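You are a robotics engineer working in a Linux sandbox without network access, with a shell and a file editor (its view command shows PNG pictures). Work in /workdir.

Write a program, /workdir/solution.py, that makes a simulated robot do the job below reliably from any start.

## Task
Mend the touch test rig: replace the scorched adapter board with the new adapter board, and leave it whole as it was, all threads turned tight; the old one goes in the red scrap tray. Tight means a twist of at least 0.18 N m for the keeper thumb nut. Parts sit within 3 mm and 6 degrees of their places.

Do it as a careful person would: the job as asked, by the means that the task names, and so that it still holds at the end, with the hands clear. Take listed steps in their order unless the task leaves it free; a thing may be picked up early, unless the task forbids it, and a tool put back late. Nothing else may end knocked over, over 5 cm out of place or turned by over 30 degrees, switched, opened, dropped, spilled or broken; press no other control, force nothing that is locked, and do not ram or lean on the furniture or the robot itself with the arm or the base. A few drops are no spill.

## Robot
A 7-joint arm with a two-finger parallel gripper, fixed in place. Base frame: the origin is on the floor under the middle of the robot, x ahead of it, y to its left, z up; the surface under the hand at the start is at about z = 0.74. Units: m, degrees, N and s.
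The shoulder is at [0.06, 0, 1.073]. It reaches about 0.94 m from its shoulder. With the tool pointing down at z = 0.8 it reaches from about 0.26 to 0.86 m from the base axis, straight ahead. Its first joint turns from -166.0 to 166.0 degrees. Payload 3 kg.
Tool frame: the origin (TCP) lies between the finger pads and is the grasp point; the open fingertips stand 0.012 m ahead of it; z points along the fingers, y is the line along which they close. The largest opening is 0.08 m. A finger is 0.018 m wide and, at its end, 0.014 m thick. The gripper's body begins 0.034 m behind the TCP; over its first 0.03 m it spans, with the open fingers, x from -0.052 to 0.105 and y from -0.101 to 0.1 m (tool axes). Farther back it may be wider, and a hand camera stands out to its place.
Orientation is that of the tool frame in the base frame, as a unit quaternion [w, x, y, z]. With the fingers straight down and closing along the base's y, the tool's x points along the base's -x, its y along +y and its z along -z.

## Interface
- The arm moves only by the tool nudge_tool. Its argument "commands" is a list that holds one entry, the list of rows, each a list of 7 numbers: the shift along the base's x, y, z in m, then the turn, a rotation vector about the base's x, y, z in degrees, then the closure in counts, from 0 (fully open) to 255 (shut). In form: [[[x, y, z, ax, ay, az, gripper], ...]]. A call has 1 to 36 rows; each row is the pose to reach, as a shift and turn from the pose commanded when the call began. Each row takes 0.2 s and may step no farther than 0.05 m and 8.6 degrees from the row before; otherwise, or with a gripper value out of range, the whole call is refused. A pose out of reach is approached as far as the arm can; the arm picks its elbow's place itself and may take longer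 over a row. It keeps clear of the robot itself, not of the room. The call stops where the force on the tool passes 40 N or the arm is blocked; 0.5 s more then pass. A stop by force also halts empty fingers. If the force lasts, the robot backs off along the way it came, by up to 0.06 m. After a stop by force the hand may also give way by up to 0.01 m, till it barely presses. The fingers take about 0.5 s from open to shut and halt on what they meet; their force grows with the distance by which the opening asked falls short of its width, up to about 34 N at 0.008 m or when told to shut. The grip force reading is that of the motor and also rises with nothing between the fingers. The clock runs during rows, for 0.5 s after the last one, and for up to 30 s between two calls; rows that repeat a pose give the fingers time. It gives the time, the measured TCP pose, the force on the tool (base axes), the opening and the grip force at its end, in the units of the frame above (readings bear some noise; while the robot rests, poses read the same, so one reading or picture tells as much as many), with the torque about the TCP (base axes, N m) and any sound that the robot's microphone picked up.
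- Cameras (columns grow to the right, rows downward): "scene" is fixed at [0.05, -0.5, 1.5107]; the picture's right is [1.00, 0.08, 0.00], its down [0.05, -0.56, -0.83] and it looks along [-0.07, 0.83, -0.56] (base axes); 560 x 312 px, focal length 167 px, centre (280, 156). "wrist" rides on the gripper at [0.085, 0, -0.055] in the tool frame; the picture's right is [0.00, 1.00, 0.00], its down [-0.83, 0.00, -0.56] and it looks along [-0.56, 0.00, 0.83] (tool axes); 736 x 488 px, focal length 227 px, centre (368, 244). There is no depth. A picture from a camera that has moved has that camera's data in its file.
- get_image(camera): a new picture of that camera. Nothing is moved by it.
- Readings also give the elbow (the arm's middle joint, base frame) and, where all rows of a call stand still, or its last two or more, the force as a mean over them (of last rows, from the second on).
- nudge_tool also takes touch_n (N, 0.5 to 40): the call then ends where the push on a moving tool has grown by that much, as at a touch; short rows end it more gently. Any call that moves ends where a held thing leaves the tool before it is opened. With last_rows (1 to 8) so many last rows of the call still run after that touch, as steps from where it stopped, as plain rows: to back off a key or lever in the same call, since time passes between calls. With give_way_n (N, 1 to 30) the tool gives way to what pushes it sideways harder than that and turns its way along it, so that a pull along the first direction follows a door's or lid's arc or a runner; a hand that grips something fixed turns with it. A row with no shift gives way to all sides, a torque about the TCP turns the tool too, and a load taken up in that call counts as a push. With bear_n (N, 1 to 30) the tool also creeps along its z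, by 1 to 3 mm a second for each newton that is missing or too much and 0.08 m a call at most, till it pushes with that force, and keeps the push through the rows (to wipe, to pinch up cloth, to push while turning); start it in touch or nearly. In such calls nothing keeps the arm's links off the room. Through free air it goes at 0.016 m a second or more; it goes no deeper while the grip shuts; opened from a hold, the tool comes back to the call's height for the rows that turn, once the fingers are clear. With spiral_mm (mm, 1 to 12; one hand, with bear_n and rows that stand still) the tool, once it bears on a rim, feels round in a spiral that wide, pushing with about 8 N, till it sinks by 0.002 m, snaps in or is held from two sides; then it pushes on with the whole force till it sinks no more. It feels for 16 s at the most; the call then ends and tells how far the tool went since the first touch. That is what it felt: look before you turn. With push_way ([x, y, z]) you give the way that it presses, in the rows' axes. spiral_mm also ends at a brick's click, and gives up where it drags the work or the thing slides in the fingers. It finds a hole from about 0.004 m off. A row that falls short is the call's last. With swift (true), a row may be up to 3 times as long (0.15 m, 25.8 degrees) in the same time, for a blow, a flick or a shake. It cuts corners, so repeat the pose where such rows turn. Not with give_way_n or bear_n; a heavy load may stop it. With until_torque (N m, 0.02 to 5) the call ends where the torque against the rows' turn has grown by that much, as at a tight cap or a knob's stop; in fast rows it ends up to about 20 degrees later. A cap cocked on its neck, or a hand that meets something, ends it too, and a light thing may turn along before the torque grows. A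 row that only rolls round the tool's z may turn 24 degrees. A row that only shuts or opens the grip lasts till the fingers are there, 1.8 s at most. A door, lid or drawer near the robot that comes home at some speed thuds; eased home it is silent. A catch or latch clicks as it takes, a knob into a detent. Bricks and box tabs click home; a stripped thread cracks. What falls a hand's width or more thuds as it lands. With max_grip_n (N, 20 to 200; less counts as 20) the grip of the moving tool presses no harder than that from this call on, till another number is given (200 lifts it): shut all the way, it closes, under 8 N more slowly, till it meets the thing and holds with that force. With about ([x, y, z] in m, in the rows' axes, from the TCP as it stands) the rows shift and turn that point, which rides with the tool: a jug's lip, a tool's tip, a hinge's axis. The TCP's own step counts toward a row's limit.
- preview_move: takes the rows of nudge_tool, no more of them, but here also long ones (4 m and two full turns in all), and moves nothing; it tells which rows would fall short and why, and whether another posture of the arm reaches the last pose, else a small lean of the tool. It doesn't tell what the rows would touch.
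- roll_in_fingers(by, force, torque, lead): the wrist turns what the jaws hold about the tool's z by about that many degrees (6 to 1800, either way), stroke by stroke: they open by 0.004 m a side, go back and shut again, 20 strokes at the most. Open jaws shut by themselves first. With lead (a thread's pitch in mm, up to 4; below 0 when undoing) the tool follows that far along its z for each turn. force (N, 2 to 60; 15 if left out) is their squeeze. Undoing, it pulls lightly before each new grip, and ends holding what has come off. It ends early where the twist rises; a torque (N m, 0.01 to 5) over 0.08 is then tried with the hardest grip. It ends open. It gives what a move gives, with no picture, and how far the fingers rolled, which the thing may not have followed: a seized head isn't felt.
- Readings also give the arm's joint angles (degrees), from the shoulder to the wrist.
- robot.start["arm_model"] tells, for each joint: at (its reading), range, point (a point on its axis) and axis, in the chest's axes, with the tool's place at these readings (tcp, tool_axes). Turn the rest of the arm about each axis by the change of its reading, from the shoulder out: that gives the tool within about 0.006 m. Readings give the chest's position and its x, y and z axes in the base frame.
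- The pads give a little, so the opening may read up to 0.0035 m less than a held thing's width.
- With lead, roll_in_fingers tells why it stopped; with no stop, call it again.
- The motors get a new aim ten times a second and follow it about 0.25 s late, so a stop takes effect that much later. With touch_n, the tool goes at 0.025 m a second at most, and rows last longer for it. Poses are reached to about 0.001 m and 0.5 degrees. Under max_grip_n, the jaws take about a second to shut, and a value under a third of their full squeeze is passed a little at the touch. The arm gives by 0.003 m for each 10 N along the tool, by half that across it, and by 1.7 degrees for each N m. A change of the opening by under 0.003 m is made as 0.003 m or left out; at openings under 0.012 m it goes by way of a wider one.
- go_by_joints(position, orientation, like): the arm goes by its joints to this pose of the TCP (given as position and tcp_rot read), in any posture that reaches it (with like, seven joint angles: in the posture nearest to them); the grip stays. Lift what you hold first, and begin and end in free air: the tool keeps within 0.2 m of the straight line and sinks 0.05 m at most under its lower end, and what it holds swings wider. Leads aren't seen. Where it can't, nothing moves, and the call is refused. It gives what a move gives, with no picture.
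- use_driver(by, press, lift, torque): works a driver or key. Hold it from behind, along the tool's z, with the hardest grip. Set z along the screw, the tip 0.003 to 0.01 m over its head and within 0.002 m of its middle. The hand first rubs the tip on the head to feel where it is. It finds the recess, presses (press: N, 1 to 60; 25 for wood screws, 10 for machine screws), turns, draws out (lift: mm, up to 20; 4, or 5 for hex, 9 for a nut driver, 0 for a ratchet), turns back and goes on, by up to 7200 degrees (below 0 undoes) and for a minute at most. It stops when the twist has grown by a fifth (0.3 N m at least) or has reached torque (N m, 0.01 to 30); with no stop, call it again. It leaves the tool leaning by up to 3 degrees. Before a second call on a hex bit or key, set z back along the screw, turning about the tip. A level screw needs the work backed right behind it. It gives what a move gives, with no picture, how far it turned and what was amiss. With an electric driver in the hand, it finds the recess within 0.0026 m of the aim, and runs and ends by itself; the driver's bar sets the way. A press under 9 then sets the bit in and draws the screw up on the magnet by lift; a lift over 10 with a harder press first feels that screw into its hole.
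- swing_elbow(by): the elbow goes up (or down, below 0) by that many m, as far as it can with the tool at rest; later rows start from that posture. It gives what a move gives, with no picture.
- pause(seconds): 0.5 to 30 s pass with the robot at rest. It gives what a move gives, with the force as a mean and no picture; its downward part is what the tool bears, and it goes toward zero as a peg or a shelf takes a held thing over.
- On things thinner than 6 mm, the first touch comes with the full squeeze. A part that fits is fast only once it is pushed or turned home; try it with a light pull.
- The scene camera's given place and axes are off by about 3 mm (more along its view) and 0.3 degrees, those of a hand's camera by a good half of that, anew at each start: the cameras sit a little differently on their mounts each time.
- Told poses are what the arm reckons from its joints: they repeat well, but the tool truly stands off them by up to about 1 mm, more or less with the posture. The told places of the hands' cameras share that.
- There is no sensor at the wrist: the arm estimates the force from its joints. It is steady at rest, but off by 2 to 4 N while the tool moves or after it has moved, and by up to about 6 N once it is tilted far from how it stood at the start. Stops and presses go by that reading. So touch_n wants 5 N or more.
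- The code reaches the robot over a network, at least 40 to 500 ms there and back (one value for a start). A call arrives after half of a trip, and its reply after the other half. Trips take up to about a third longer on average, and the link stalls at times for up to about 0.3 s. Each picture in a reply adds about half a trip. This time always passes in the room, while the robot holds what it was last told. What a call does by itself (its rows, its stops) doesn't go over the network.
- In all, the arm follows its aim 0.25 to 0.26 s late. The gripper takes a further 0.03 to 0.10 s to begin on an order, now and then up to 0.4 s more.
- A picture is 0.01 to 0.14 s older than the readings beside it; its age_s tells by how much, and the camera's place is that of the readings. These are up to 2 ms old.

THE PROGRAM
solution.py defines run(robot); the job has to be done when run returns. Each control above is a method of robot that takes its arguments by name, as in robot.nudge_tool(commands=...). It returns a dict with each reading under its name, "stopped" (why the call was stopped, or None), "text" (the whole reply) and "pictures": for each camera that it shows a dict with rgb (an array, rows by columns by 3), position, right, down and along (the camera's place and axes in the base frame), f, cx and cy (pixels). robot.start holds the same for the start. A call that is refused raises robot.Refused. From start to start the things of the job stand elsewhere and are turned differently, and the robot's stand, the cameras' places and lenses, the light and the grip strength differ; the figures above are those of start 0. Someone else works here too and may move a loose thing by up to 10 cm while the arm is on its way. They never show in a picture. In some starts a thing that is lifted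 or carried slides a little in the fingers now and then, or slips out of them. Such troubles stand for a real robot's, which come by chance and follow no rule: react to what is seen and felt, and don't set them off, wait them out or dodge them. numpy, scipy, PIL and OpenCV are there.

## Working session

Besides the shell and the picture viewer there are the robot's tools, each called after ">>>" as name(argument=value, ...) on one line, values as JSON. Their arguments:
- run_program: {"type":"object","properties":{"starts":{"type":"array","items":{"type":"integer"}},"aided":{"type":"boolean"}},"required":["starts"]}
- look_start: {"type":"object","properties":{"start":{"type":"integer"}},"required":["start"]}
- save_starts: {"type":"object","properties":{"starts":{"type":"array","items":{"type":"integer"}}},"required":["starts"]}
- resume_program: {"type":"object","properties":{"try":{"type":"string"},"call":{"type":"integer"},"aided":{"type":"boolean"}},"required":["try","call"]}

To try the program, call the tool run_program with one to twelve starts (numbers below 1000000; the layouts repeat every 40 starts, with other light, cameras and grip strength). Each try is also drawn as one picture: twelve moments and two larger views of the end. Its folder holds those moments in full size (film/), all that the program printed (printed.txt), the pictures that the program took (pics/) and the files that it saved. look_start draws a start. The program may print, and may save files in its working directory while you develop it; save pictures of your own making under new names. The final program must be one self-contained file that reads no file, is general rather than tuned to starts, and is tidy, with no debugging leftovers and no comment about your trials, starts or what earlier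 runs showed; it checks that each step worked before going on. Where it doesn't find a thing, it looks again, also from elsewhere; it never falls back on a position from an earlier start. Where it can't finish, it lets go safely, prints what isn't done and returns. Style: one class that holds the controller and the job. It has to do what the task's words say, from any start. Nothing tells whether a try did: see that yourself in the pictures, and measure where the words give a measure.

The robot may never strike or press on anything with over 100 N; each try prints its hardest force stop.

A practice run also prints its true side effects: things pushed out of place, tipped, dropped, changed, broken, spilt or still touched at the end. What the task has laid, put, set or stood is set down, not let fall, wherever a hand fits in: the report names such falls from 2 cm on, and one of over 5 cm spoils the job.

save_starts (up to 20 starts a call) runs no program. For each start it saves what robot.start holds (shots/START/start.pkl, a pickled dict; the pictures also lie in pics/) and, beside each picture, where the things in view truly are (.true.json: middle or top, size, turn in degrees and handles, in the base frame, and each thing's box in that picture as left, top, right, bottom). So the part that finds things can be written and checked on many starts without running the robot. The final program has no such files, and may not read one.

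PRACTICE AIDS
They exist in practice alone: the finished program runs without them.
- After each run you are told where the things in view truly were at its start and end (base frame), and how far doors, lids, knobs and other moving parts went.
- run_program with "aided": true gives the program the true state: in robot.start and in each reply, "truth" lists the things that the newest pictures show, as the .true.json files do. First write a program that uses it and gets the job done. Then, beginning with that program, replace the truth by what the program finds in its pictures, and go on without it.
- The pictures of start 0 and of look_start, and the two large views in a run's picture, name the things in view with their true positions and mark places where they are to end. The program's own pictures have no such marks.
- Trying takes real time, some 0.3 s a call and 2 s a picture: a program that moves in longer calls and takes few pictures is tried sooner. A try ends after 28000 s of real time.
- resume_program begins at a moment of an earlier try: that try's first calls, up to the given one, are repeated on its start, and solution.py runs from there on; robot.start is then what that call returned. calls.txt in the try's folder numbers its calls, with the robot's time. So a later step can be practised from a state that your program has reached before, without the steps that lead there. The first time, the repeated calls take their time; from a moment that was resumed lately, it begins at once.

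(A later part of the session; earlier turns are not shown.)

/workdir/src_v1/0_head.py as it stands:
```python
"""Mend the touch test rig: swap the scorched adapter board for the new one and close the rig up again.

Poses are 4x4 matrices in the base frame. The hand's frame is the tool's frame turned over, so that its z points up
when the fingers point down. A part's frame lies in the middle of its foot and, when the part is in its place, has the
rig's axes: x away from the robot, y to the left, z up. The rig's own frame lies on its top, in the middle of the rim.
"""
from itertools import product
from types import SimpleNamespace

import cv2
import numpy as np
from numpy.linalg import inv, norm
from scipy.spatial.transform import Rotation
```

```bash
cd /workdir && sed -n 1,330p src/d_job.py
```

```text
class RigMender:
    """Controller and job. A step that has to begin anew raises InterruptedError, one that can't be done RuntimeError."""

    def __init__(self, robot):
        self.robot = robot
        self.parts = make_parts()
        self.guard, self.nut, self.bar, self.old, self.new, self.tray = self.parts
        self.note(robot.start)
        self.aim = self.hand
        self.opening = self.width
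        chest = np.array(robot.start["chest axes"]).T
        self.shoulder = robot.start["chest position"] + chest @ robot.start["arm_model"]["point"][1]
        self.hand_from_camera = inv(camera_of(robot.start["pictures"]["wrist"])) @ self.hand
        self.mount, self.cast = np.eye(4), np.ones(3)
        self.rig = None
        self.leaflet = ([0.0], [0.085])
        self.held = self.hold = self.hold_width = None

    # ------------------------------------------------------------ moving

    def note(self, reply):
        w, x, y, z = reply["tcp_rot"]
        tool = frame(reply["position"])
        tool[:3, :3] = Rotation.from_quat([x, y, z, w]).as_matrix()
        self.reply, self.hand, self.width = reply, tool @ TURN_OVER, reply["grip_width"]

    def follow(self, poses, **options):
        """Send the hand through these poses, a row each. False if the robot stopped it on the way."""
        closure = float(np.clip(255 * (1 - self.opening / 0.08), 0, 255))
        while poses:
            rows = []
            for pose in poses[:36]:
                turn = Rotation.from_matrix(pose[:3, :3] @ self.aim[:3, :3].T).as_rotvec(degrees=True)
                rows.append([*map(float, pose[:3, 3] - self.aim[:3, 3]), *map(float, turn), closure])
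                if norm(turn) > 171:
                    break
            self.note(self.robot.nudge_tool(commands=[rows], **options))
            self.aim = self.hand if self.reply["stopped"] else poses[len(rows) - 1]
            poses = poses[len(rows):]
            if self.held and self.opening == 0 and self.width < self.hold_width - 0.006:
                self.lose("slipped out of the fingers")
            if self.reply["stopped"]:
                return False
        return True

    def polar(self, pose):
        """A hand's pose as bearing, radius, height, yaw from the bearing (as the wrist can turn it) and lean."""
        x, y = pose[:2, 3] - self.shoulder[:2]
        bearing = np.degrees(np.arctan2(y, x))
        axis = np.cross((0, 0, 1), pose[:3, 2])
        lean = axis * tilt_of(pose) / max(norm(axis), 1e-9)
        yaw = yaw_of(twist([0, 0, 0, *-lean]) @ pose)
        return np.array([bearing, np.hypot(x, y), pose[2, 3], 60 + wrap(yaw - bearing - 60), *lean[:2]])

    def from_polar(self, bearing, radius, height, yaw=0.0, lean_x=0.0, lean_y=0.0):
        place = apply(frame((*self.shoulder[:2], height), bearing), (radius, 0, 0))
        return frame(place) @ twist([0, 0, 0, lean_x, lean_y, 0]) @ frame(yaw=bearing + yaw)

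    def line(self, start, goal, step, turn=8.0):
        """Poses from one pose to another, at most `step` m and `turn` degrees apart; the start isn't among them."""
        a, b = self.polar(start), self.polar(goal)
        change = b - a
        distance = norm([np.radians(change[0]) * max(a[1], b[1]), change[1], change[2]])
        angle = abs(change[0] + change[3]) + 1.1 * norm(change[4:])
        count = int(max(distance / step, angle / turn)) + 1
        return [self.from_polar(*(a + change * k / count)) for k in range(1, count + 1)]

    def move(self, goal, step=0.01, turn=8.0, **options):
        return self.follow(self.line(self.aim, goal, step, turn), **options)

    def travel(self, goal):
        """Go to a pose over whatever lies between. A held part is kept low, so that it can't fall far."""
        path = [self.aim] + self.line(self.aim, goal, 0.008 if self.held else 0.011, 2.7)
        heights = np.array([pose[2, 3] for pose in path])
        if self.rig is not None:
            heights += [max((0.012 if self.held else 0.018) - self.clearance(pose, 0.012), 0) for pose in path]
        index = np.arange(len(path))
        heights = (heights - 0.006 * np.abs(index - index[:, None])).max(1)
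        path = [shifted(pose, dz=height - pose[2, 3]) for pose, height in zip(path, heights)]
        rows = self.line(self.aim, path[0], 0.015) + path[:-1:3] + [path[-1]] + self.line(path[-1], goal, 0.01) + [goal]
        if not self.follow(rows):
            self.move(shifted(self.hand, dz=0.03))
            raise InterruptedError("the arm was stopped on its way")
        if gap(self.hand, goal)[0] > 0.005:
            self.aim = self.hand

    def settle(self, goal):
        """Take the last few millimetres to a pose in free air, going by the measured pose."""
        for _ in range(2):
            distance, angle = gap(self.hand, goal)
            if distance > 0.0004 or angle > 0.5:
                self.aim = self.hand
                self.follow(self.line(self.aim, goal, 0.005, 4) + [goal])
        if gap(self.hand, goal)[0] > 0.004:
            raise InterruptedError("the hand doesn't reach its place")

    def feel(self, goal, way, beyond=0.0, force=7.0):
        """Go gently along `way` to a pose, or past it, till the hand meets something. Gives how far short it is."""
        way = np.array(way, float)
        short = (goal[:3, 3] - self.hand[:3, 3]) @ way
        for _ in range(4):
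            before = short
            free = self.move(shifted(goal, *(way * beyond)), 0.002 if beyond else 0.004, touch_n=force)
            short = (goal[:3, 3] - self.hand[:3, 3]) @ way
            if free or short < 0.001 or before - short < 0.0007:
                break
        return short

    def press(self, force):
        """Push straight down with this force, then ease off. True if something snapped home."""
        self.move(shifted(self.aim, dz=-0.0007 * force - 0.003), 0.001, touch_n=force)
        snapped = any("heard" in line and ("snap" in line or "click" in line) for line in self.reply["text"].split("\n"))
        self.follow([self.hand])
        return snapped

    def set_opening(self, opening):
        if opening != self.opening:
            self.opening = opening
            self.follow([self.aim] * 2)

    # ------------------------------------------------------------ room to move

    def reachable(self, hand):
        """Whether the arm, with a margin, can take this pose."""
        bearing, radius, _, yaw = self.polar(hand)[:4]
        outward = frame(yaw=bearing)[:3, 0]
        across = outward - hand[:3, 2] * (outward @ hand[:3, 2])
        wrist = hand[:3, 3] + 0.207 * hand[:3, 2] - 0.088 * across / norm(across)
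        return norm(wrist - self.shoulder) < 0.708 and radius > 0.3 and -88 < yaw < 205 and tilt_of(hand) < 42

    def ground(self, points, margin, skip=None):
        """The height of whatever stands under these points, or within the margin of them."""
        x, y, _ = apply(inv(self.rig), points).T
        heights = TABLE + LEAFLET_SLOPE * np.maximum(x + margin - np.interp(y, *self.leaflet), 0)
        things = [(self.rig, FIXTURES)] + [(part.pose, part.bulk) for part in self.parts
                                           if part.pose is not None and part is not self.held and part is not skip]
        for pose, boxes in things:
            flat = frame(pose[:3, 3], yaw_of(pose))
            places, boxes = apply(inv(flat), points)[:, None, :2], apply(inv(flat) @ pose, boxes)
            low, high = boxes.min(1), boxes.max(1)
            over = ((places > low[:, :2] - margin) & (places < high[:, :2] + margin)).all(2)
            heights = np.maximum(heights, (over * (high[:, 2] + pose[2, 3])).max(1))
        return heights

    def clearance(self, hand, margin, opening=None, skip=None):
        """How far the hand at this pose, and unless an opening is given also what it holds, stays above everything."""
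        points = [PALM, *finger_shapes(self.width if opening is None else opening)]
        if self.held and opening is None:
            points += [apply(self.hold, spread_over(corners, 0.01)) for corners in self.held.bulk]
        points = apply(hand, np.vstack(points))
        return (points[:, 2] - self.ground(points, margin, skip)).min()

    def fits(self, hand, opening, skip=None):
        """Whether the open hand can come to this pose along its own axis."""
        return all(self.reachable(pose) and self.clearance(pose, 0.002, opening, skip) > 0.0005
                   for pose in (hand, hand @ frame((0, 0, 0.02)), hand @ frame((0, 0, 0.04))))

    def plan_grip(self, part):
        """The plainest way to take the part as it lies: the grip, the hand's pose in the part's frame, the opening."""
        def cost(option):
            grip, lean, roll, shift, play, rise = option
            return grip.cost + 10 * bool(lean) + abs(lean) + 40 * bool(roll) + 3 * abs(roll) + 15 * abs(shift) \
                + 12 * (play < 0.01) + 4000 * rise

        options = product(part.grips, range(-30, 31, 5), (0, -8, 8, -16, 16), (0, -1, 1), (0.013, 0.006), (0, 0.004))
        for grip, lean, roll, shift, play, rise in sorted(options, key=cost):
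            rise += 0.009 * abs(np.sin(np.radians(lean))) + (grip.width / 2 + 0.015) * abs(np.sin(np.radians(roll))) / 2
            hand = grip.pose @ frame((shift * grip.slack, 0, rise), 0, lean, roll)
            if (grip.slack or not shift) and self.fits(part.pose @ hand, grip.width + play, part):
                return grip, hand, grip.width + play
        raise RuntimeError(f"there is no way to take the {part.name} as it lies")

    def free_places(self, near):
        """Places, nearest first, where the held part can be set down and taken up squarely again: on the bench and,
        for the small parts, on the rig's label."""
        part, grip = self.held, self.held.grips[0]
        outline = np.vstack([spread_over(corners, 0.01) for corners in part.bulk])
        heading = yaw_of(inv(self.rig) @ self.hand @ self.hold)
        yaws = sorted(heading + np.arange(-180, 180, 30), key=lambda yaw: abs(yaw - heading))
        places = list(product(np.arange(-0.21, 0.0, 0.02), np.arange(-0.2, 0.42, 0.02), [TABLE - RIG_TOP]))
        if part is self.nut or part is self.bar:
            places += [(-0.068, y, 0.0) for y in (-0.036, 0.03)]
        for place in sorted(places, key=lambda place: norm(place - np.asarray(near))):
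            for yaw in yaws:
                pose = self.rig @ frame(place, yaw)
                if self.ground(apply(pose, outline), 0.025 if place[2] else 0.012).max() < pose[2, 3] + 0.001 \
                        and self.fits(shifted(pose, dz=0.008) @ inv(self.hold), self.hold_width + 0.014) \
                        and self.fits(pose @ grip.pose, grip.width + 0.016) \
                        and self.reachable(shifted(pose, *(0.015 * self.rig[:3, 0])) @ grip.pose):
                    yield pose
                    break

    # ------------------------------------------------------------ looking

    def look(self):
        picture = self.robot.get_image(camera="wrist")["pictures"]["wrist"]
        return make_shot(picture, self.mount, self.cast, camera_of(picture) @ self.hand_from_camera, self.width)

    def past_held(self, shot):
        """The picture without the pixels that the held part covers."""
        covered = render(self.held, shot, inv(shot.camera) @ shot.hand @ self.hold)
        return SimpleNamespace(**{**vars(shot), "free": shot.free * (cv2.dilate(covered, np.ones((9, 9))) == 0)})

    def find_rig(self):
        """Find the rig by its label: first where the start's pictures show the blue mat, then all round."""
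        seen = []
        for picture in self.robot.start["pictures"].values():
            shot = make_shot(picture, self.mount, self.cast)
            places = on_level(shot, np.argwhere(shot.colours["blue"] > 0.5)[:, ::-1], TABLE)[:, :2] - self.shoulder[:2]
            seen += [place for place in places[::7] if 0.3 < norm(place) < 1.0]
        first = np.degrees(np.median([np.arctan2(y, x) for x, y in seen])) if seen else 0.0
        height = max(self.hand[2, 3], 1.02)
        for bearing in [np.clip(first, -70, 70)] + sorted(range(-90, 91, 30), key=lambda bearing: abs(bearing - first)):
            self.travel(self.from_polar(bearing, 0.47, height))
            shot = self.look()
            label, quality = search(LABEL, shot, [RIG_TOP], lambda place, _: norm(place - self.shoulder) < 0.95, [FLAT])
            if quality > 0.75:
                if label[:3, 0] @ (label[:3, 3] - self.shoulder) < 0:
                    label = label @ frame(yaw=180)
                self.rig = label @ inv(LABEL.seat)
                self.place_parts()
                if self.calibrate():
                    return
                self.rig = None
        raise RuntimeError("the rig isn't to be seen")

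    def place_parts(self):
        for part in (self.guard, self.nut, self.bar, self.old):
            part.pose, part.steady = self.rig @ part.seat, True

    def calibrate(self):
        """From three views of the label: the rig's exact place, how the camera sits and the colour of the light."""
        shots = []
        for yaw in (-60, 0, 70):
            self.travel(self.rig @ frame((-0.02, 0, 0.095), yaw))
            shots.append(self.look())
        label = self.rig @ LABEL.seat
        change, met = align(LABEL, shots, lambda change, shot: inv(shot.told @ twist(change[6:])) @ label @ twist(change),
                            (10, 10, 0, 0, 0, 5, 2, 2, 3, 0.3, 0.3, 0.3), (12, 8, 4, 2))
        if met < 0.8:
            return False
        self.mount, label = twist(change[6:]), label @ twist(change)
        self.rig = label @ inv(LABEL.seat)
        self.place_parts()
        paper = apply(inv(shots[1].camera) @ label, spread_over(0.9 * LABEL.solids[0][1], 0.003))
        white = np.percentile(sample(shots[1].image, project(shots[1], paper)[None])[0], 70, axis=0)
        self.cast = self.cast * white / white.mean()
        return True

    def look_round(self):
        """Find the rig, and from high above it whatever stands around it."""
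        self.find_rig()
        self.travel(self.within_reach(self.rig @ frame((-0.05, 0.05, 0.22))))
        shot = self.look()
        self.find_leaflet(shot)
        for part in (self.tray, self.new):
            self.sight(part, shot)

    def find_leaflet(self, shot):
        """Note the line (x for each y of the rig's frame) at which the leaflet behind the rig rises from the bench."""
        paper = cv2.morphologyEx((shot.colours["white"] * shot.free > 0.9).astype(np.uint8), cv2.MORPH_OPEN, np.ones((5, 5)))
        _, labels, stats, _ = cv2.connectedComponentsWithStats(paper)
        pixels = np.argwhere(paper * (stats[labels, cv2.CC_STAT_AREA] > 400))[:, ::-1]
        places = apply(inv(self.rig), on_level(shot, pixels, TABLE))[:, :2]
        places = places[(np.abs(places - (0.17, 0.03)) < (0.11, 0.37)).all(1)]
        if len(places) > 500:
            plan = np.zeros((200, 50), np.uint8)
            fill(plan, (places + (0, 0.5)) / 0.005, 1)
            plan[:, -1] = 1
            self.leaflet = np.arange(200) * 0.005 - 0.5, cv2.erode(plan.argmax(1) * 0.005, np.ones((7, 1))).ravel()

    def may_lie(self, part, place, level):
        """Whether the part could lie at this place: on the bench or the rig, and not where its look-alike is."""
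        x, y, _ = apply(inv(self.rig), place)
        inside = min(*((x, y) - HOUSING.min(0)[:2]), *(HOUSING.max(0)[:2] - (x, y)))
        alike = [other for other in self.parts if other is not part and other.steady and other.colours == part.colours
                 and other is not self.tray]
        return -0.45 < x < 0.125 and abs(y) < 0.6 and (inside > -0.02 if level == RIG_TOP else inside < 0.005) \
            and all(norm(other.pose[:2, 3] - place[:2]) > 0.03 for other in alike)

    def sight(self, part, shot):
        """Look for the part in a picture, first where it was last. True if it is there; its pose is then noted."""
        pose, quality = (None, 0.0) if part.pose is None else refine(part, [shot], part.pose, FLAT)
        if quality < 0.8:
            found = search(part, shot, (TABLE, RIG_TOP), lambda place, level: self.may_lie(part, place, level),
                           [FLAT] if part is self.tray else [FLAT, TILTED])
            if found[1] > quality + 0.03:
                pose, quality = found
        if quality < GOOD_FIT:
            return False
        if part.period < 360:
            turn = yaw_of(self.rig if part.pose is None else part.pose) - yaw_of(pose)
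            pose = pose @ frame(yaw=turn - wrap(turn, part.period) if part.period else turn)
        part.pose = pose
        return True

    def scan(self, part):
        """Look for the part all over the bench, the nearest view to its last place first."""
        views = [self.rig @ frame((x, y, 0.19), yaw) for x, y, yaw in (
            (-0.06, 0.04, 0), (-0.08, 0.3, 0), (-0.08, -0.22, 0), (-0.2, 0.05, 0), (-0.04, 0.12, 70), (-0.04, -0.02, -60))]
        last = self.hand if part.pose is None else part.pose
        for view in sorted(views[:4], key=lambda view: gap(view, last)[0]) + views[4:]:
            self.travel(self.within_reach(view))
            shot = self.look()
            if self.sight(part, self.past_held(shot) if self.held else shot):
                return
        raise RuntimeError(f"the {part.name} isn't to be seen")

    def within_reach(self, hand):
        """The nearest pose toward the robot that the arm can take and that is clear of everything."""
        bearing, radius, height, yaw = self.polar(hand)[:4]
        for radius in np.arange(max(radius, 0.33), 0.3, -0.01):
            hand = self.from_polar(bearing, radius, height, np.clip(yaw, -80, 190))
            if self.reachable(hand) and self.clearance(hand, 0.015) > 0.018:
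                break
        return hand

    def survey(self, part):
        """Measure from two sides just how a loose part lies."""
        for _ in range(4):
            if part.pose is None:
                self.scan(part)
            shots = []
            for yaw in (-30, 40):
                bearing, radius, height = self.polar(part.pose)[:3]
                self.travel(self.within_reach(self.from_polar(bearing, radius + 0.015, height + 0.1, yaw)))
                shots.append(self.look())
                if not self.sight(part, shots[-1]):
                    part.pose = None
```

```bash
cd /workdir && sed -n 330,700p src/d_job.py; cat src/z_dev.py; cat build.sh
```

```text
                    part.pose = None
                    break
            else:
                pose, quality = refine(part, shots, part.pose, TILTED)
                if tilt_of(pose) < 2.5:
                    pose, quality = refine(part, shots, frame(pose[:3, 3], yaw_of(pose)), (3, 3, 3, 0, 0, 6))
                if quality > GOOD_FIT:
                    part.pose, part.quality, part.steady = pose, quality, True
                    return
        raise RuntimeError(f"it isn't clear how the {part.name} lies")

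    def confirm(self, part):
        """Check with a new picture that the part lies about where it is thought to, and note just where."""
        pose, quality = refine(part, [self.look()], part.pose, FLAT)
        distance, angle = gap(pose, part.pose)
        part.steady = quality > min(0.66, part.quality - 0.1) and distance < 0.005 and (angle < 8 or not part.period)
        if part.steady:
            part.pose = pose if part.period else frame(pose[:3, 3]) @ frame(-part.pose[:3, 3]) @ part.pose
        return part.steady

    def see_hold(self, shot):
        """Note how the held part sits in the fingers by now: as it was taken, sunk straight down, or turned as well."""
        def fit(changes, spread, tries):
            starts = sorted((twist(change) @ self.hold for change in changes),
                            key=lambda start: -agreement(self.held, shot, shot.hand @ start))
            for start in starts[:tries]:
                change, met = align(self.held, [shot], lambda change, _: view @ twist(change) @ start, spread, (4, 3, 2))
                quality = np.sqrt(met * agreement(self.held, shot, shot.hand @ twist(change) @ start))
                yield quality, twist(change * (1, 0, 1, 0, 1, 0)) @ start

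        view = inv(shot.camera) @ shot.hand
        quality, hold = next(fit([(0, 0, z, 0, 0, 0) for z in range(-12, 7, 2)], SUNK, 1))
        if quality < 0.8:
            changes = [(x, 0, z, 0, lean, 0) for x, z, lean in product(range(-9, 10, 3), range(-12, 4, 3), range(-30, 31, 10))]
            turned = max(fit(changes, TURNED, 4), key=lambda found: found[0])
            distance, angle = gap(turned[1], hold)
            if turned[0] > quality + 0.1 and (distance > 0.0055 or angle > 4):
                quality, hold = turned
        if quality > GOOD_FIT:
            self.hold = hold

    # ------------------------------------------------------------ handling

    def lose(self, why):
        part, self.held = self.held, None
        part.pose = self.hand @ self.hold
        part.steady = False
        raise InterruptedError(f"the {part.name} {why}")

    def pick(self, part):
        """Take a part and lift it out of its place."""
        if not part.steady:
            self.survey(part)
        grip, hand, opening = self.plan_grip(part)
        self.opening = opening
        self.travel(part.pose @ hand @ frame((0, 0, 0.04)))
        if not self.confirm(part):
            raise InterruptedError(f"the {part.name} isn't where it was")
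        goal = part.pose @ hand
        self.settle(goal @ frame((0, 0, 0.025)))
        if self.feel(goal, -goal[:3, 2]) < 0.004:
            self.set_opening(0)
        if abs(self.width - grip.width) > 0.003:
            part.steady = False
            self.set_opening(opening)
            self.move(self.hand @ frame((0, 0, 0.04)))
            raise InterruptedError(f"the fingers missed the {part.name}")
        off = inv(goal) @ self.hand
        self.held, self.hold_width = part, self.width
        self.hold = inv(hand @ frame((off[0, 3], 0, off[2, 3]), 0, np.degrees(np.arctan2(off[0, 2], off[2, 2]))))
        height = part.pose[2, 3] + 0.012
        if self.rig_offset(part) < 0.004:
            height = max(height, (self.rig @ part.seat)[2, 3] + self.entry(part))
            if part is self.nut:
                self.unscrew()
        if not self.move(shifted(self.aim, dz=height - (self.aim @ self.hold)[2, 3]), 0.003):
            self.release()
            raise InterruptedError(f"the {part.name} is stuck")

    def rig_offset(self, part):
        """How far the part is, sideways, from its place in the rig."""
        return norm((inv(self.rig @ part.seat) @ part.pose)[:2, 3])

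    def entry(self, part):
        """How far above its place a part is clear of what guides it there."""
        return 0.034 - part.seat[2, 3] if part is self.nut or part is self.bar else 0.013

    def held_squarely(self):
        """Whether the part is held as the rig leaves room for."""
        off = inv(self.held.grips[0].pose) @ inv(self.hold)
        if self.held is self.nut:
            return norm(off[:2, 3]) < 0.0015 and -0.004 < off[2, 3] < 0.007 and tilt_of(off) < 3
        return norm(off[:2, 3]) < 0.004 and -0.004 < off[2, 3] < 0.008 and gap(off, np.eye(4))[1] < 6

    def bring(self, pose, height):
        """Carry the held part to this height above a pose, allowing for any slide in the fingers. Gives a picture."""
        above = shifted(pose, dz=height)
        self.travel(above @ inv(self.hold))
        shot = self.look()
        self.see_hold(shot)
        if gap(self.hand @ self.hold, above)[0] > 0.003:
            self.move(above @ inv(self.hold), 0.005, 4)
        return shot

    def release(self):
        """Open the fingers, draw them back and see whether the part stays as it was put."""
        part, self.held = self.held, None
        part.pose = self.hand @ self.hold
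        if tilt_of(part.pose) < 8:
            part.pose = frame(part.pose[:3, 3], yaw_of(part.pose))
        self.set_opening(self.hold_width + 0.014)
        self.move(self.aim @ frame((0, 0, 0.04)))
        return self.confirm(part)

    def set_down(self, pose):
        """Lower the held part till it stands, and let go. False, and still held, if it meets something on the way."""
        short = self.feel(pose @ inv(self.hold), (0, 0, -1), 0.012)
        if short > 0.006:
            self.move(shifted(self.hand, dz=0.015))
            return False
        self.hold = inv(self.hand) @ pose
        self.release()
        return True

    def park(self, near=None):
        """Set the held part down on a free place near this one (in the rig's frame), or near where it is."""
        if near is None:
            near = (inv(self.rig) @ self.hand @ self.hold)[:3, 3]
        taken = []
        for pose in self.free_places(near):
            if any(gap(pose, other)[0] < 0.05 for other in taken):
                continue
            shot = self.past_held(self.bring(pose, 0.02))
            floor = apply(inv(shot.camera) @ pose, spread_over(self.held.bulk[0] * (1.3, 1.3, 0), 0.003))
            pixels = project(shot, floor)[None]
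            busy = sum(sample(shot.colours[colour], pixels) for colour in ("red", "green", "yellow"))
            if (busy * sample(shot.free, pixels) > 0.7).mean() < 0.08 and self.set_down(pose):
                return
            taken.append(pose)
            if len(taken) == 5:
                break
        raise RuntimeError(f"there is no room to set the {self.held.name} down")

    def insert(self, pose, rest=0.0):
        """Lower the held part into its place till it rests there, or `rest` m above it."""
        for dx, dy in ((0, 0), (0, 0), (0.001, 0), (-0.001, 0), (0, 0.001), (0, -0.001)):
            aim = pose @ frame((dx, dy, 0))
            self.bring(aim, self.entry(self.held))
            if not self.held_squarely():
                break
            self.settle(shifted(aim, dz=self.entry(self.held)) @ inv(self.hold))
            if self.feel(shifted(aim, dz=rest) @ inv(self.hold), (0, 0, -1), 0.008) < 0.0025:
                return
            self.move(shifted(aim, dz=self.entry(self.held)) @ inv(self.hold), 0.004)
        self.regrip()

    def regrip(self):
        name = self.held.name
        self.park()
        raise InterruptedError(f"the {name} has to be taken anew")

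    # ------------------------------------------------------------ the thumb nut

    def over_stud(self, yaw, height):
        """The hand's pose on the stud's axis, at this yaw from the bearing."""
        return self.from_polar(*self.polar(self.rig @ self.nut.seat)[:2], height, yaw)

    def turn_nut(self, yaw, turn=12.5, **options):
        """Turn the nut till the hand has this yaw, rising or sinking with the thread."""
        height, now = self.polar(self.aim)[2:4]
        return self.move(self.over_stud(yaw, height + PITCH * (yaw - now) / 360), turn=turn, **options)

    def regrip_nut(self, yaw, height):
        """Let go of the nut, swing back to this yaw and take it again at this height."""
        self.opening = NUT_OPEN
        self.follow([self.over_stud(self.polar(self.aim)[3], height)] * 2)
        self.move(self.over_stud(yaw, height), turn=22)
        self.set_opening(0)

    def nut_is_free(self):
        """Pull lightly at the nut: True if it comes along."""
        before = self.hand[2, 3]
        self.follow([shifted(self.aim, dz=before + 0.003 - self.aim[2, 3])] * 3)
        return self.hand[2, 3] - before > 0.0017

    def unscrew(self):
        start, turned = self.hand[2, 3], 0.0
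        for _ in range(26):
            turned += STROKE[1] - self.polar(self.aim)[3]
            self.turn_nut(STROKE[1])
            if self.nut_is_free():
                return
            self.regrip_nut(STROKE[0], start + min(PITCH * turned / 360, THREAD))
        self.release()
        raise RuntimeError("the thumb nut doesn't come off")

    def nut_is_tight(self, height):
        """Whether the nut bears the twist asked for, twice. The torque reading drifts, so the twist is taken as its
        drop when the jaws let go; and it comes and goes with the nut's ribs, so the strokes differ in length."""
        twists = []
        for stroke in (12, 20, 28, 16, 24, 32):
            self.regrip_nut(45, height)
            self.turn_nut(45 - stroke, 4)
            loaded = self.reply["ft_torque"][2]
            self.set_opening(NUT_OPEN)
            twists = sorted(twists + [loaded - self.reply["ft_torque"][2]])
            if len(twists) > 1 and (twists[-2] >= TIGHT or twists[-1] < TIGHT / 2):
                break
        return twists[-2] >= TIGHT

    def screw_on(self):
        """Start the nut, which rests on the stud's tip, on its thread and turn it down tight."""
        height = self.hand[2, 3]
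        for _ in range(5):
            self.follow([shifted(self.aim, dz=height - 0.0015 - self.aim[2, 3])])
            self.turn_nut(STROKE[0])
            if not self.nut_is_free():
                break
            self.follow([shifted(self.aim, dz=height - 0.0005 - self.aim[2, 3])])
            self.regrip_nut(STROKE[1], height)
        else:
            self.move(shifted(self.aim, dz=0.014), 0.003)
            self.regrip()
        lowest, left = (self.rig @ self.nut.seat @ self.nut.grips[0].pose)[2, 3], THREAD
        for _ in range(22):
            self.regrip_nut(STROKE[1], lowest + left)
            ran = self.turn_nut(STROKE[0], until_torque=0.33)
            left = max(left - PITCH * (STROKE[1] - self.polar(self.aim)[3]) / 360, 0.0)
            if not (ran and left) and self.nut_is_tight(lowest + left):
                return
        self.release()
        raise InterruptedError("the thumb nut doesn't get tight")

    # ------------------------------------------------------------ the job

    def take_off(self, part, near):
        self.pick(part)
        self.park(near)

    def in_tray(self):
        x, y, z = (inv(self.tray.pose) @ self.old.pose)[:3, 3]
        return abs(x) < 0.03 and abs(y) < 0.04 and z < 0.02

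    def discard(self):
        """Lay the scorched board in the scrap tray."""
        if self.tray.pose is None:
            self.scan(self.tray)
        if not self.old.steady:
            self.survey(self.old)
        if self.in_tray():
            return
        self.pick(self.old)
        for _ in range(5):
            tray = self.tray.pose
            places = (tray @ frame((0, 0, 0.004), yaw) @ frame((0, -0.006, 0)) for yaw in (0, 180, 90, -90, 30, -30))
            pose = next((pose for pose in places if self.fits(pose @ inv(self.hold), self.hold_width + 0.014, self.tray)), None)
            if pose is None:
                self.regrip()
            if not self.sight(self.tray, self.past_held(self.bring(pose, 0.034))):
                self.scan(self.tray)
            elif gap(tray, self.tray.pose)[0] < 0.006 and gap(tray, self.tray.pose)[1] < 12 and self.set_down(pose):
                break
        if self.held or not self.old.steady or not self.in_tray():
            raise InterruptedError("the scorched board isn't in the tray")

    def install(self, part):
        """Put a part into its place in the rig, make it fast and see that it sits there."""
        self.pick(part)
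        if not self.held_squarely():
            self.regrip()
        seat = self.rig @ part.seat
        if part is self.nut:
            seat = frame(seat[:3, 3], self.polar(seat)[0] + STROKE[1] + yaw_of(self.hold))
            self.insert(seat, 0.0065)
            self.screw_on()
        elif part is self.guard:
            self.insert(seat, 0.0013)
            if not (self.press(29) or self.press(35)):
                self.release()
                raise InterruptedError("the guard didn't snap in")
        else:
            self.insert(seat)
            self.press(12)
        self.hold = inv(self.hand) @ seat
        if not self.release() or self.rig_offset(part) > 0.0018 or gap(part.pose, seat)[1] > 4:
            part.steady = False
            raise InterruptedError(f"the {part.name} doesn't sit in its place")

    def persist(self, step, *arguments):
        """Do a step, beginning it anew whenever something gets in its way."""
        for _ in range(10):
            try:
                if self.held:
                    self.park()
                return step(*arguments)
            except InterruptedError as trouble:
                print(f"Trying again: {trouble}.")
        raise RuntimeError("it went wrong too often")

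    def stand_clear(self):
        """Set down whatever is held, and raise the hand."""
        try:
            if self.held:
                self.park()
        except (InterruptedError, RuntimeError, self.robot.Refused):
            if self.held:
                self.feel(shifted(self.hand, dz=-0.15), (0, 0, -1))
                self.release()
        self.aim = self.hand
        self.move(shifted(self.hand, dz=0.03))
        bearing, radius, height = self.polar(self.hand)[:3]
        self.move(self.from_polar(bearing, min(radius, 0.55), max(height, 0.95)), 0.03)

    def mend(self):
        steps = [("find the rig", self.look_round),
                 ("take the guard off", self.take_off, self.guard, (-0.16, 0, -0.036)),
                 ("take the thumb nut off", self.take_off, self.nut, (-0.07, -0.04, 0)),
                 ("take the keeper bar off", self.take_off, self.bar, (-0.07, 0.03, 0)),
                 ("lay the scorched board in the tray", self.discard),
                 ("put the new board in", self.install, self.new),
                 ("put the keeper bar back", self.install, self.bar),
                 ("turn the thumb nut on tight", self.install, self.nut),
                 ("snap the guard back on", self.install, self.guard)]
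        try:
            while steps:
                self.persist(*steps[0][1:])
                steps.pop(0)
            print("The rig is mended.")
        except (RuntimeError, self.robot.Refused) as trouble:
            print(f"Giving up: {trouble}. Not done: {'; '.join(step[0] for step in steps)}.")
        self.stand_clear()


def run(robot):
    RigMender(robot).mend()


# ---- dev logging
import pickle, functools, traceback, time
_log = open('log.txt', 'w'); _n = [0]; _depth = [0]
def L(*a): print('  ' * _depth[0] + ' '.join(str(x) for x in a), file=_log, flush=True)
def _p(self, T):
    if T is None: return None
    R = inv(self.rig) @ T if self.rig is not None else T
    return '(%.1f %.1f %.1f y%.1f t%.1f)' % (*(R[:3, 3] * 1000), yaw_of(R), tilt_of(R))
def _h(T): return '(%.1f %.1f %.1f r%s)' % (*(T[:3, 3] * 1000), np.round(Rotation.from_matrix(T[:3, :3]).as_rotvec(degrees=True), 1))
def _wrap(name):
    f = getattr(RigMender, name)
    @functools.wraps(f)
    def g(self, *a, **k):
        part = next((x for x in a if hasattr(x, 'bulk')), None)
        if name in _BIG: L('>', name, part.name if part else '', 't=%.0f' % self.reply['clock']); _depth[0] += 1
        before = self.hold
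        try: r = f(self, *a, **k)
        except Exception as e:
            if not getattr(e, 'seen', 0): e.seen = 1; L('!!', name, repr(e))
            raise
        finally:
            if name in _BIG: _depth[0] -= 1
        if name in ('sight', 'confirm', 'survey'): L(name, part.name, r, _p(self, part.pose))
        elif name == 'see_hold': L(name, _h(self.hold @ inv(before)), 'SAME' if self.hold is before else 'SLID' if gap(self.hold, before)[0] > 0.002 else '')
        elif name == 'plan_grip': L(name, _h(r[1]), r[2])
        elif name == 'feel': L(name, 'short %.1f' % (r * 1000), 'off', np.round((inv(a[0]) @ self.hand)[:2, 3] * 1000, 1))
        elif name == 'find_leaflet': L(name, np.round(np.interp(np.arange(-0.3, 0.41, 0.1), *self.leaflet) * 1000))
        elif name == 'pick': L('held', _h(inv(self.hold)), self.width)
        elif name == 'calibrate': L(name, r, _h(self.mount), _h(self.rig), np.round(self.cast, 2))
        elif name in ('has_slid', 'press', 'nut_is_tight') and (r or name != 'has_slid'): L(name, r, _p(self, self.hand))
        return r
    setattr(RigMender, name, g)
_BIG = ('take_off', 'discard', 'install', 'park', 'unscrew', 'screw_on', 'scan', 'regrip')
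for _name in _BIG + ('sight', 'confirm', 'survey', 'see_hold', 'plan_grip', 'feel', 'pick', 'calibrate', 'find_leaflet', 'press', 'nut_is_tight'):
    if hasattr(RigMender, _name): _wrap(_name)
_refine = refine
def refine(part, shots, pose, spread):
    r = _refine(part, shots, pose, spread)
    import sys
    if sys._getframe(1).f_code.co_name in ('confirm', 'survey'): L('  q=%.2f' % r[1])
    return r
class _Spy:
    def __init__(s, r): s._r = r; s.job = None; s.rows = open('rows.txt', 'w'); s.k = 0
    def __getattr__(s, n): return getattr(s._r, n)
    def nudge_tool(s, **k):
        r = s._r.nudge_tool(**k); s.k += 1
        if k['commands'][0][-1][6] < 200 and getattr(s, 'shut', 0) and len(k['commands'][0]) == 2 and not np.any(k['commands'][0][-1][:6]) and r['grip_width'] < 0.0385 and r['grip_width'] > 0.035: L('twist %.2f' % (s.tz - r['ft_torque'][2]))
        s.shut, s.tz = k['commands'][0][-1][6] > 254, r['ft_torque'][2]
        heard = [x for x in r['text'].split('\n') if x.startswith('heard')]
        print(s.k, r['clock'], len(k['commands'][0]), {a: b for a, b in k.items() if a != 'commands'}, r['position'], r['ft_force'], r['ft_torque'], r['grip_width'], r['gripper_force'], r['joint angles'][6], r['stopped'] or '', heard or '', file=s.rows, flush=True)
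        if heard or (r['stopped'] and not set(k) & {'touch_n', 'until_torque'}): L('* call', s.k, heard, r['stopped'])
        return r
    def get_image(s, **k):
        r = s._r.get_image(**k); s.k += 1; _n[0] += 1; j = s.job
        p = dict(r['pictures']['wrist']); p['rgb'] = cv2.imencode('.png', p['rgb'])[1]
        pickle.dump(dict(pic=p, mount=j.mount, cast=j.cast, width=j.width, rig=j.rig, hfc=j.hand_from_camera, held=j.held and j.held.name, hold=j.hold,
                         poses={q.name: q.pose for q in j.parts}, truth=r.get('truth'), call=s.k), open('shot_%03d.pkl' % _n[0], 'wb'))
        t = ''
        for x in r.get('truth') or []:
            if j.rig is not None and 'centre' in x and 'leaflet' not in x['name']:
                v = (*np.round(apply(inv(j.rig), x['centre']) * 1000).astype(int).tolist(), round(wrap(x['yaw'] + 90 - yaw_of(j.rig))), x['tilt'])
                if s.__dict__.setdefault('last', {}).get(x['name']) != v: t += ' %s%s' % (x['name'].split()[0 if 'board' in x['name'] else -1], v); s.last[x['name']] = v
        L('[pic %d]' % _n[0], t)
        return r
def run(robot):
    spy = _Spy(robot); job = spy.job = RigMender(spy); t = time.time()
    try: job.mend()
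    except Exception: L(traceback.format_exc()); print(traceback.format_exc()[-600:])
    L('end t=%.0f real=%.0f calls=%d' % (job.reply['clock'], time.time() - t, spy.k))
#!/bin/bash
cd /workdir/src; cat 0_head.py a_geometry.py b_models.py c_vision.py d_job.py > ../clean.py
if [ "$1" = final ]; then cp ../clean.py ../solution.py; else cat ../clean.py z_dev.py > ../solution.py; fi
cd ..; python -c "import solution" && python -m pyflakes clean.py 2>/dev/null; wc -l clean.py
```

```bash
cd /workdir && cat t12.py; echo -----; cat t13.py; echo -----; cat rv.py; echo ----; cat ed.py; echo ----; cat lg.sh; echo; ls; ls runs | tail -20
```

```text
exec(open('/workdir/clean.py').read())
from truth import truth
import pickle,time,sys
def fake(s):
    T=truth(s); d=pickle.load(open(f'shots/{s}/start.pkl','rb')); j=object.__new__(RigMender)
    j.parts=make_parts(); j.guard,j.nut,j.bar,j.old,j.new,j.tray=j.parts; j.held=None; j.leaflet=([0.],[0.13]); j.width=0.03
    j.shoulder=np.array(d['chest position'])+np.array(d['chest axes']).T@d['arm_model']['point'][1]
    g=T['clear guard']; j.rig=frame((*g['centre'][:2],RIG_TOP),g['yaw']+90)
    j.tray.pose=j.rig@frame((-0.01,-0.285,-0.036)); j.guard.pose=j.rig@frame((-0.16,0,-0.036))
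    return j,T
def desc(part,r):
    g,h,o=r; R=inv(g.pose)@h
    return 'grip%d x%.0f z%.0f rot%s play%.0f'%([id(x) for x in part.grips].index(id(g)),R[0,3]*1e3,R[2,3]*1e3,np.round(Rotation.from_matrix(R[:3,:3]).as_rotvec(degrees=True)[:2]),(o-g.width)*1e3)
if __name__=='__main__':
  for s in range(40):
    j,T=fake(s); n=T['new adapter board']
    out=[]
    for ax in ([0] if n['tilt']<2 else range(0,360,90)):
        pose=frame(n['centre'],n['yaw']+90)@twist([0,0,0,n['tilt']*np.cos(np.radians(ax)),n['tilt']*np.sin(np.radians(ax)),0])@frame((0,0,-0.009))
        j.new.pose=pose; t=time.time()
        try: out.append(desc(j.new,j.plan_grip(j.new)))
        except RuntimeError: out.append('NONE %.0fs'%(time.time()-t))
    R=inv(j.rig)@pose
    if out!=['grip0 x0 z0 rot[0. 0.] play13']: print(s,np.round(R[:2,3]*1e3),round(yaw_of(R)),n['tilt'],' | '.join(out).replace(' x0','').replace(' z0','').replace(' play13','').replace(' rot[0. 0.]',''))
-----
exec(open('/workdir/t12.py').read().split("if __name__")[0])
for s in range(40):
    j,T=fake(s); l=T.get('test rig leaflet')
    if l and s<3: print(l)
    if l: print(s,np.round(apply(inv(j.rig),l['centre'])*1e3),round(wrap(l['yaw']+90-yaw_of(j.rig))),end=' ; ')
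print()
for s in (16,22,24,39):
    j,T=fake(s); n=T['new adapter board']; pose=frame(n['centre'],n['yaw']+90)@frame((0,0,-0.009)); j.new.pose=pose
    print(s,'polar',np.round(j.polar(pose@j.new.grips[0].pose),2))
    for k,g in enumerate(j.new.grips):
        o=''
        for lean in range(-30,31,10):
            h=pose@g.pose@frame((0,0,0.004),0,lean)
            P=apply(h,PALM); F=apply(h,np.vstack(finger_shapes(g.width+0.006)))
            o+=' %s%s p%.0f f%.0f |'%('R' if j.reachable(h) else '-','R' if j.reachable(h@frame((0,0,.04))) else '-',(P[:,2]-j.ground(P,0.002,j.new)).min()*1e3,(F[:,2]-j.ground(F,0.002,j.new)).min()*1e3)
        print('  ',k,'yaw %.0f'%j.polar(pose@g.pose)[3],o)
-----
import pickle,glob
exec(open('/workdir/clean.py').read())
from mont import sheet
PARTS={p.name:p for p in make_parts()}
def load(run,n):
    d=pickle.load(open(glob.glob(f'/workdir/runs/{run}*')[0]+'/shot_%03d.pkl'%n,'rb')); p=d['pic']; p['rgb']=cv2.imdecode(p['rgb'],1)
    sh=make_shot(p,d['mount'],d['cast'],camera_of(p)@d['hfc'],d['width']); return sh,d
def show(part,shot,pose,z=3,half=55,label='',gain=200,reach=0,cls=None):
    view=inv(shot.camera)@pose
    c=project(shot,apply(view,np.vstack([s[1] for s in part.solids]).mean(0))).round().astype(int)
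    M=np.float32([[z,0,-(c[0]-half)*z+(z-1)/2],[0,z,-(c[1]-half)*z+(z-1)/2]])
    src=shot.image if cls is None else np.dstack([shot.colours[cls]]*3)
    im=np.clip(cv2.warpAffine(src*(0.6+0.4*shot.free[...,None]).astype(np.float32),M,(2*half*z,2*half*z),flags=cv2.INTER_CUBIC)[...,::-1]*gain,0,255).astype(np.uint8).copy()
    for col,s in part.solids:
        p=(project(shot,apply(view,s))-c+half)*z+(z-1)/2
        cv2.polylines(im,[cv2.convexHull(np.round(p*16).astype(np.int32))],True,(255,0,255),1,cv2.LINE_AA,4)
    if reach:
        e,_=find_edges(part,shot,view,reach); q=project(shot,apply(view,e[:,:3])); q=q+e[:,3:5]*(e[:,5]-(q*e[:,3:5]).sum(1))[:,None]
        for u in (q-c+half)*z+(z-1)/2: cv2.circle(im,tuple(np.round(u).astype(int).tolist()),1,(255,255,0),-1)
    cv2.putText(im,label,(4,16),0,0.5,(0,255,255),1)
    return im
def full(shot,gain=180,z=1): return cv2.resize(np.clip(shot.image[...,::-1]*gain,0,255).astype(np.uint8),None,fx=z,fy=z)
----
import re
class Ed:
    def __init__(s,p): s.p='/workdir/src/'+p; s.s=open(s.p).read()
    def rep(s,a,b):
        assert s.s.count(a)==1,(s.s.count(a),a); s.s=s.s.replace(a,b)
    def method(s,name,new):
        i=s.s.index('    def %s('%name); m=re.search(r'\n\n(    def |    # ---|\ndef )',s.s[i:]); j=i+m.start()
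        s.s=s.s[:i]+new.strip('\n')+s.s[j:] if new.strip() else s.s[:i]+s.s[j+2:]
    def func(s,name,new):
        i=s.s.index('\ndef %s('%name)+1; m=re.search(r'\n\n\n',s.s[i:]); j=i+m.start() if m else len(s.s)-1
        s.s=s.s[:i]+new.strip('\n')+s.s[j:]
    def save(s): open(s.p,'w').write(s.s)
----
#!/bin/bash
# brief view of a run's logs: only the unusual lines
for d in /workdir/runs/$1_start*; do echo "== $(basename $d): $(tail -1 $d/log.txt)"; grep -nE "!!|SLID|SAME|\* call|regrip|False|> scan|Traceback|Error|short (-?[0-9]{2,}|[2-9]|-[2-9])|q=0\.[0-5]" $d/log.txt | grep -vE "press False|heard: (pop|snap)'\] (None|stopped in row [0-9]+: the force)" | cut -c1-${2:-150} | head -${3:-14}; done

__pycache__
build.sh
clean.py
dev.py
ed.py
exp_nut.py
inh.py
lg.sh
log.txt
mont.py
nutw.py
pics
runs
rv.py
shots
solution.py
src
src_v1
start0
summ.py
t1.py
t10.py
t11.py
t12.py
t13.py
t14.py
t15.py
t2.py
t3.py
t4.py
t5.py
t6.py
t7.py
t8.py
t9.py
tools.py
truth.py
v
vis.py
017_start10
017_start11
017_start12
017_start13
017_start14
017_start15
017_start2
017_start3
017_start5
017_start7
017_start9
018_start13
019_start1
019_start16
019_start17
019_start22
019_start24
019_start33
019_start39
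019_start4
```

```bash
cd /workdir && for s in 16 24 22; do echo == $s; head -40 runs/019_start$s/log.txt | cut -c1-220 | grep -E "find_leaflet|calibrate|sight new"; grep -n -A14 "> install new" runs/019_start$s/log.txt | head -30 | cut -c1-200; done
```

```text
== 16
calibrate True (-1.1 1.5 0.9 r[ 0.  -0.1  0. ]) (409.2 600.6 776.0 r[ 0.   0.  44.9]) [0.99 1.01 1.  ]
find_leaflet [245. 245. 175. 175. 180. 185. 190. 245.]
sight new board True (61.6 241.5 -36.0 y64.8 t0.0)
68:> install new board t=222
69-  [pic 18] 
70-  sight new board True (61.1 241.1 -36.0 y66.7 t0.0)
71-  [pic 19] 
72-  sight new board True (61.1 241.3 -36.0 y66.6 t0.0)
73-    q=0.76
74-    q=0.75
75-  survey new board None (61.0 241.1 -35.9 y66.7 t0.0)
76-  !! plan_grip RuntimeError('there is no way to take the new board as it lies')
77-end t=236 real=153 calls=134
== 24
calibrate True (-1.6 -0.7 -0.1 r[0.2 0.1 0.1]) (764.9 135.1 776.0 r[0.  0.  0.4]) [0.95 1.   1.05]
find_leaflet [235. 130. 135. 140. 145. 230. 245. 245.]
sight new board True (58.3 222.3 -35.3 y-146.3 t1.2)
68:> install new board t=230
69-  [pic 18] 
70-  sight new board True (59.3 221.4 -35.3 y-145.7 t1.2)
71-  [pic 19] 
72-  sight new board True (59.1 221.1 -35.2 y-145.6 t1.2)
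73-    q=0.77
74-    q=0.77
75-  survey new board None (59.4 221.6 -35.7 y-145.2 t0.0)
76-  !! plan_grip RuntimeError('there is no way to take the new board as it lies')
77-end t=244 real=166 calls=135
== 22
calibrate True (-0.1 0.4 4.8 r[0.1 0.  0. ]) (763.9 34.5 776.0 r[ 0.   0.  -0.2]) [0.95 0.99 1.05]
find_leaflet [245. 245. 140. 135. 135. 130. 130. 245.]
sight new board True (59.6 219.9 -36.0 y171.8 t0.0)
68:> install new board t=246
69-  [pic 18] 
70-  sight new board True (59.2 219.9 -36.0 y172.4 t0.0)
71-  [pic 19] 
72-  sight new board True (59.6 220.2 -36.0 y172.4 t0.0)
73-    q=0.75
74-    q=0.75
75-  survey new board None (59.3 219.9 -35.8 y172.4 t0.0)
76-  plan_grip (0.0 18.0 27.9 r[ -2.4  10.2 -89.4]) 0.045
77-  [pic 20] 
78-    q=0.61
79-  confirm new board False (59.3 219.9 -35.8 y172.4 t0.0)
80-  !! pick InterruptedError("the new board isn't where it was")
81:> install new board t=259
82-  [pic 21] 
83-  sight new board True (59.2 220.0 -35.8 y172.4 t0.0)
84-  [pic 22] 
85-  sight new board True (59.3 219.7 -35.8 y172.3 t0.0)
86-    q=0.75
87-    q=0.75
88-  survey new board None (59.4 220.0 -36.1 y172.3 t0.0)
89-  plan_grip (0.0 18.0 28.7 r[  1.6  14.1 -88.9]) 0.045
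90-  [pic 23] 
91-    q=0.64
92-  confirm new board False (59.4 220.0 -36.1 y172.3 t0.0)
93-  !! pick InterruptedError("the new board isn't where it was")
94:> install new board t=271
95-  [pic 24] 
96-  sight new board True (59.5 220.0 -36.1 y172.4 t0.0)
97-  [pic 25] 
```

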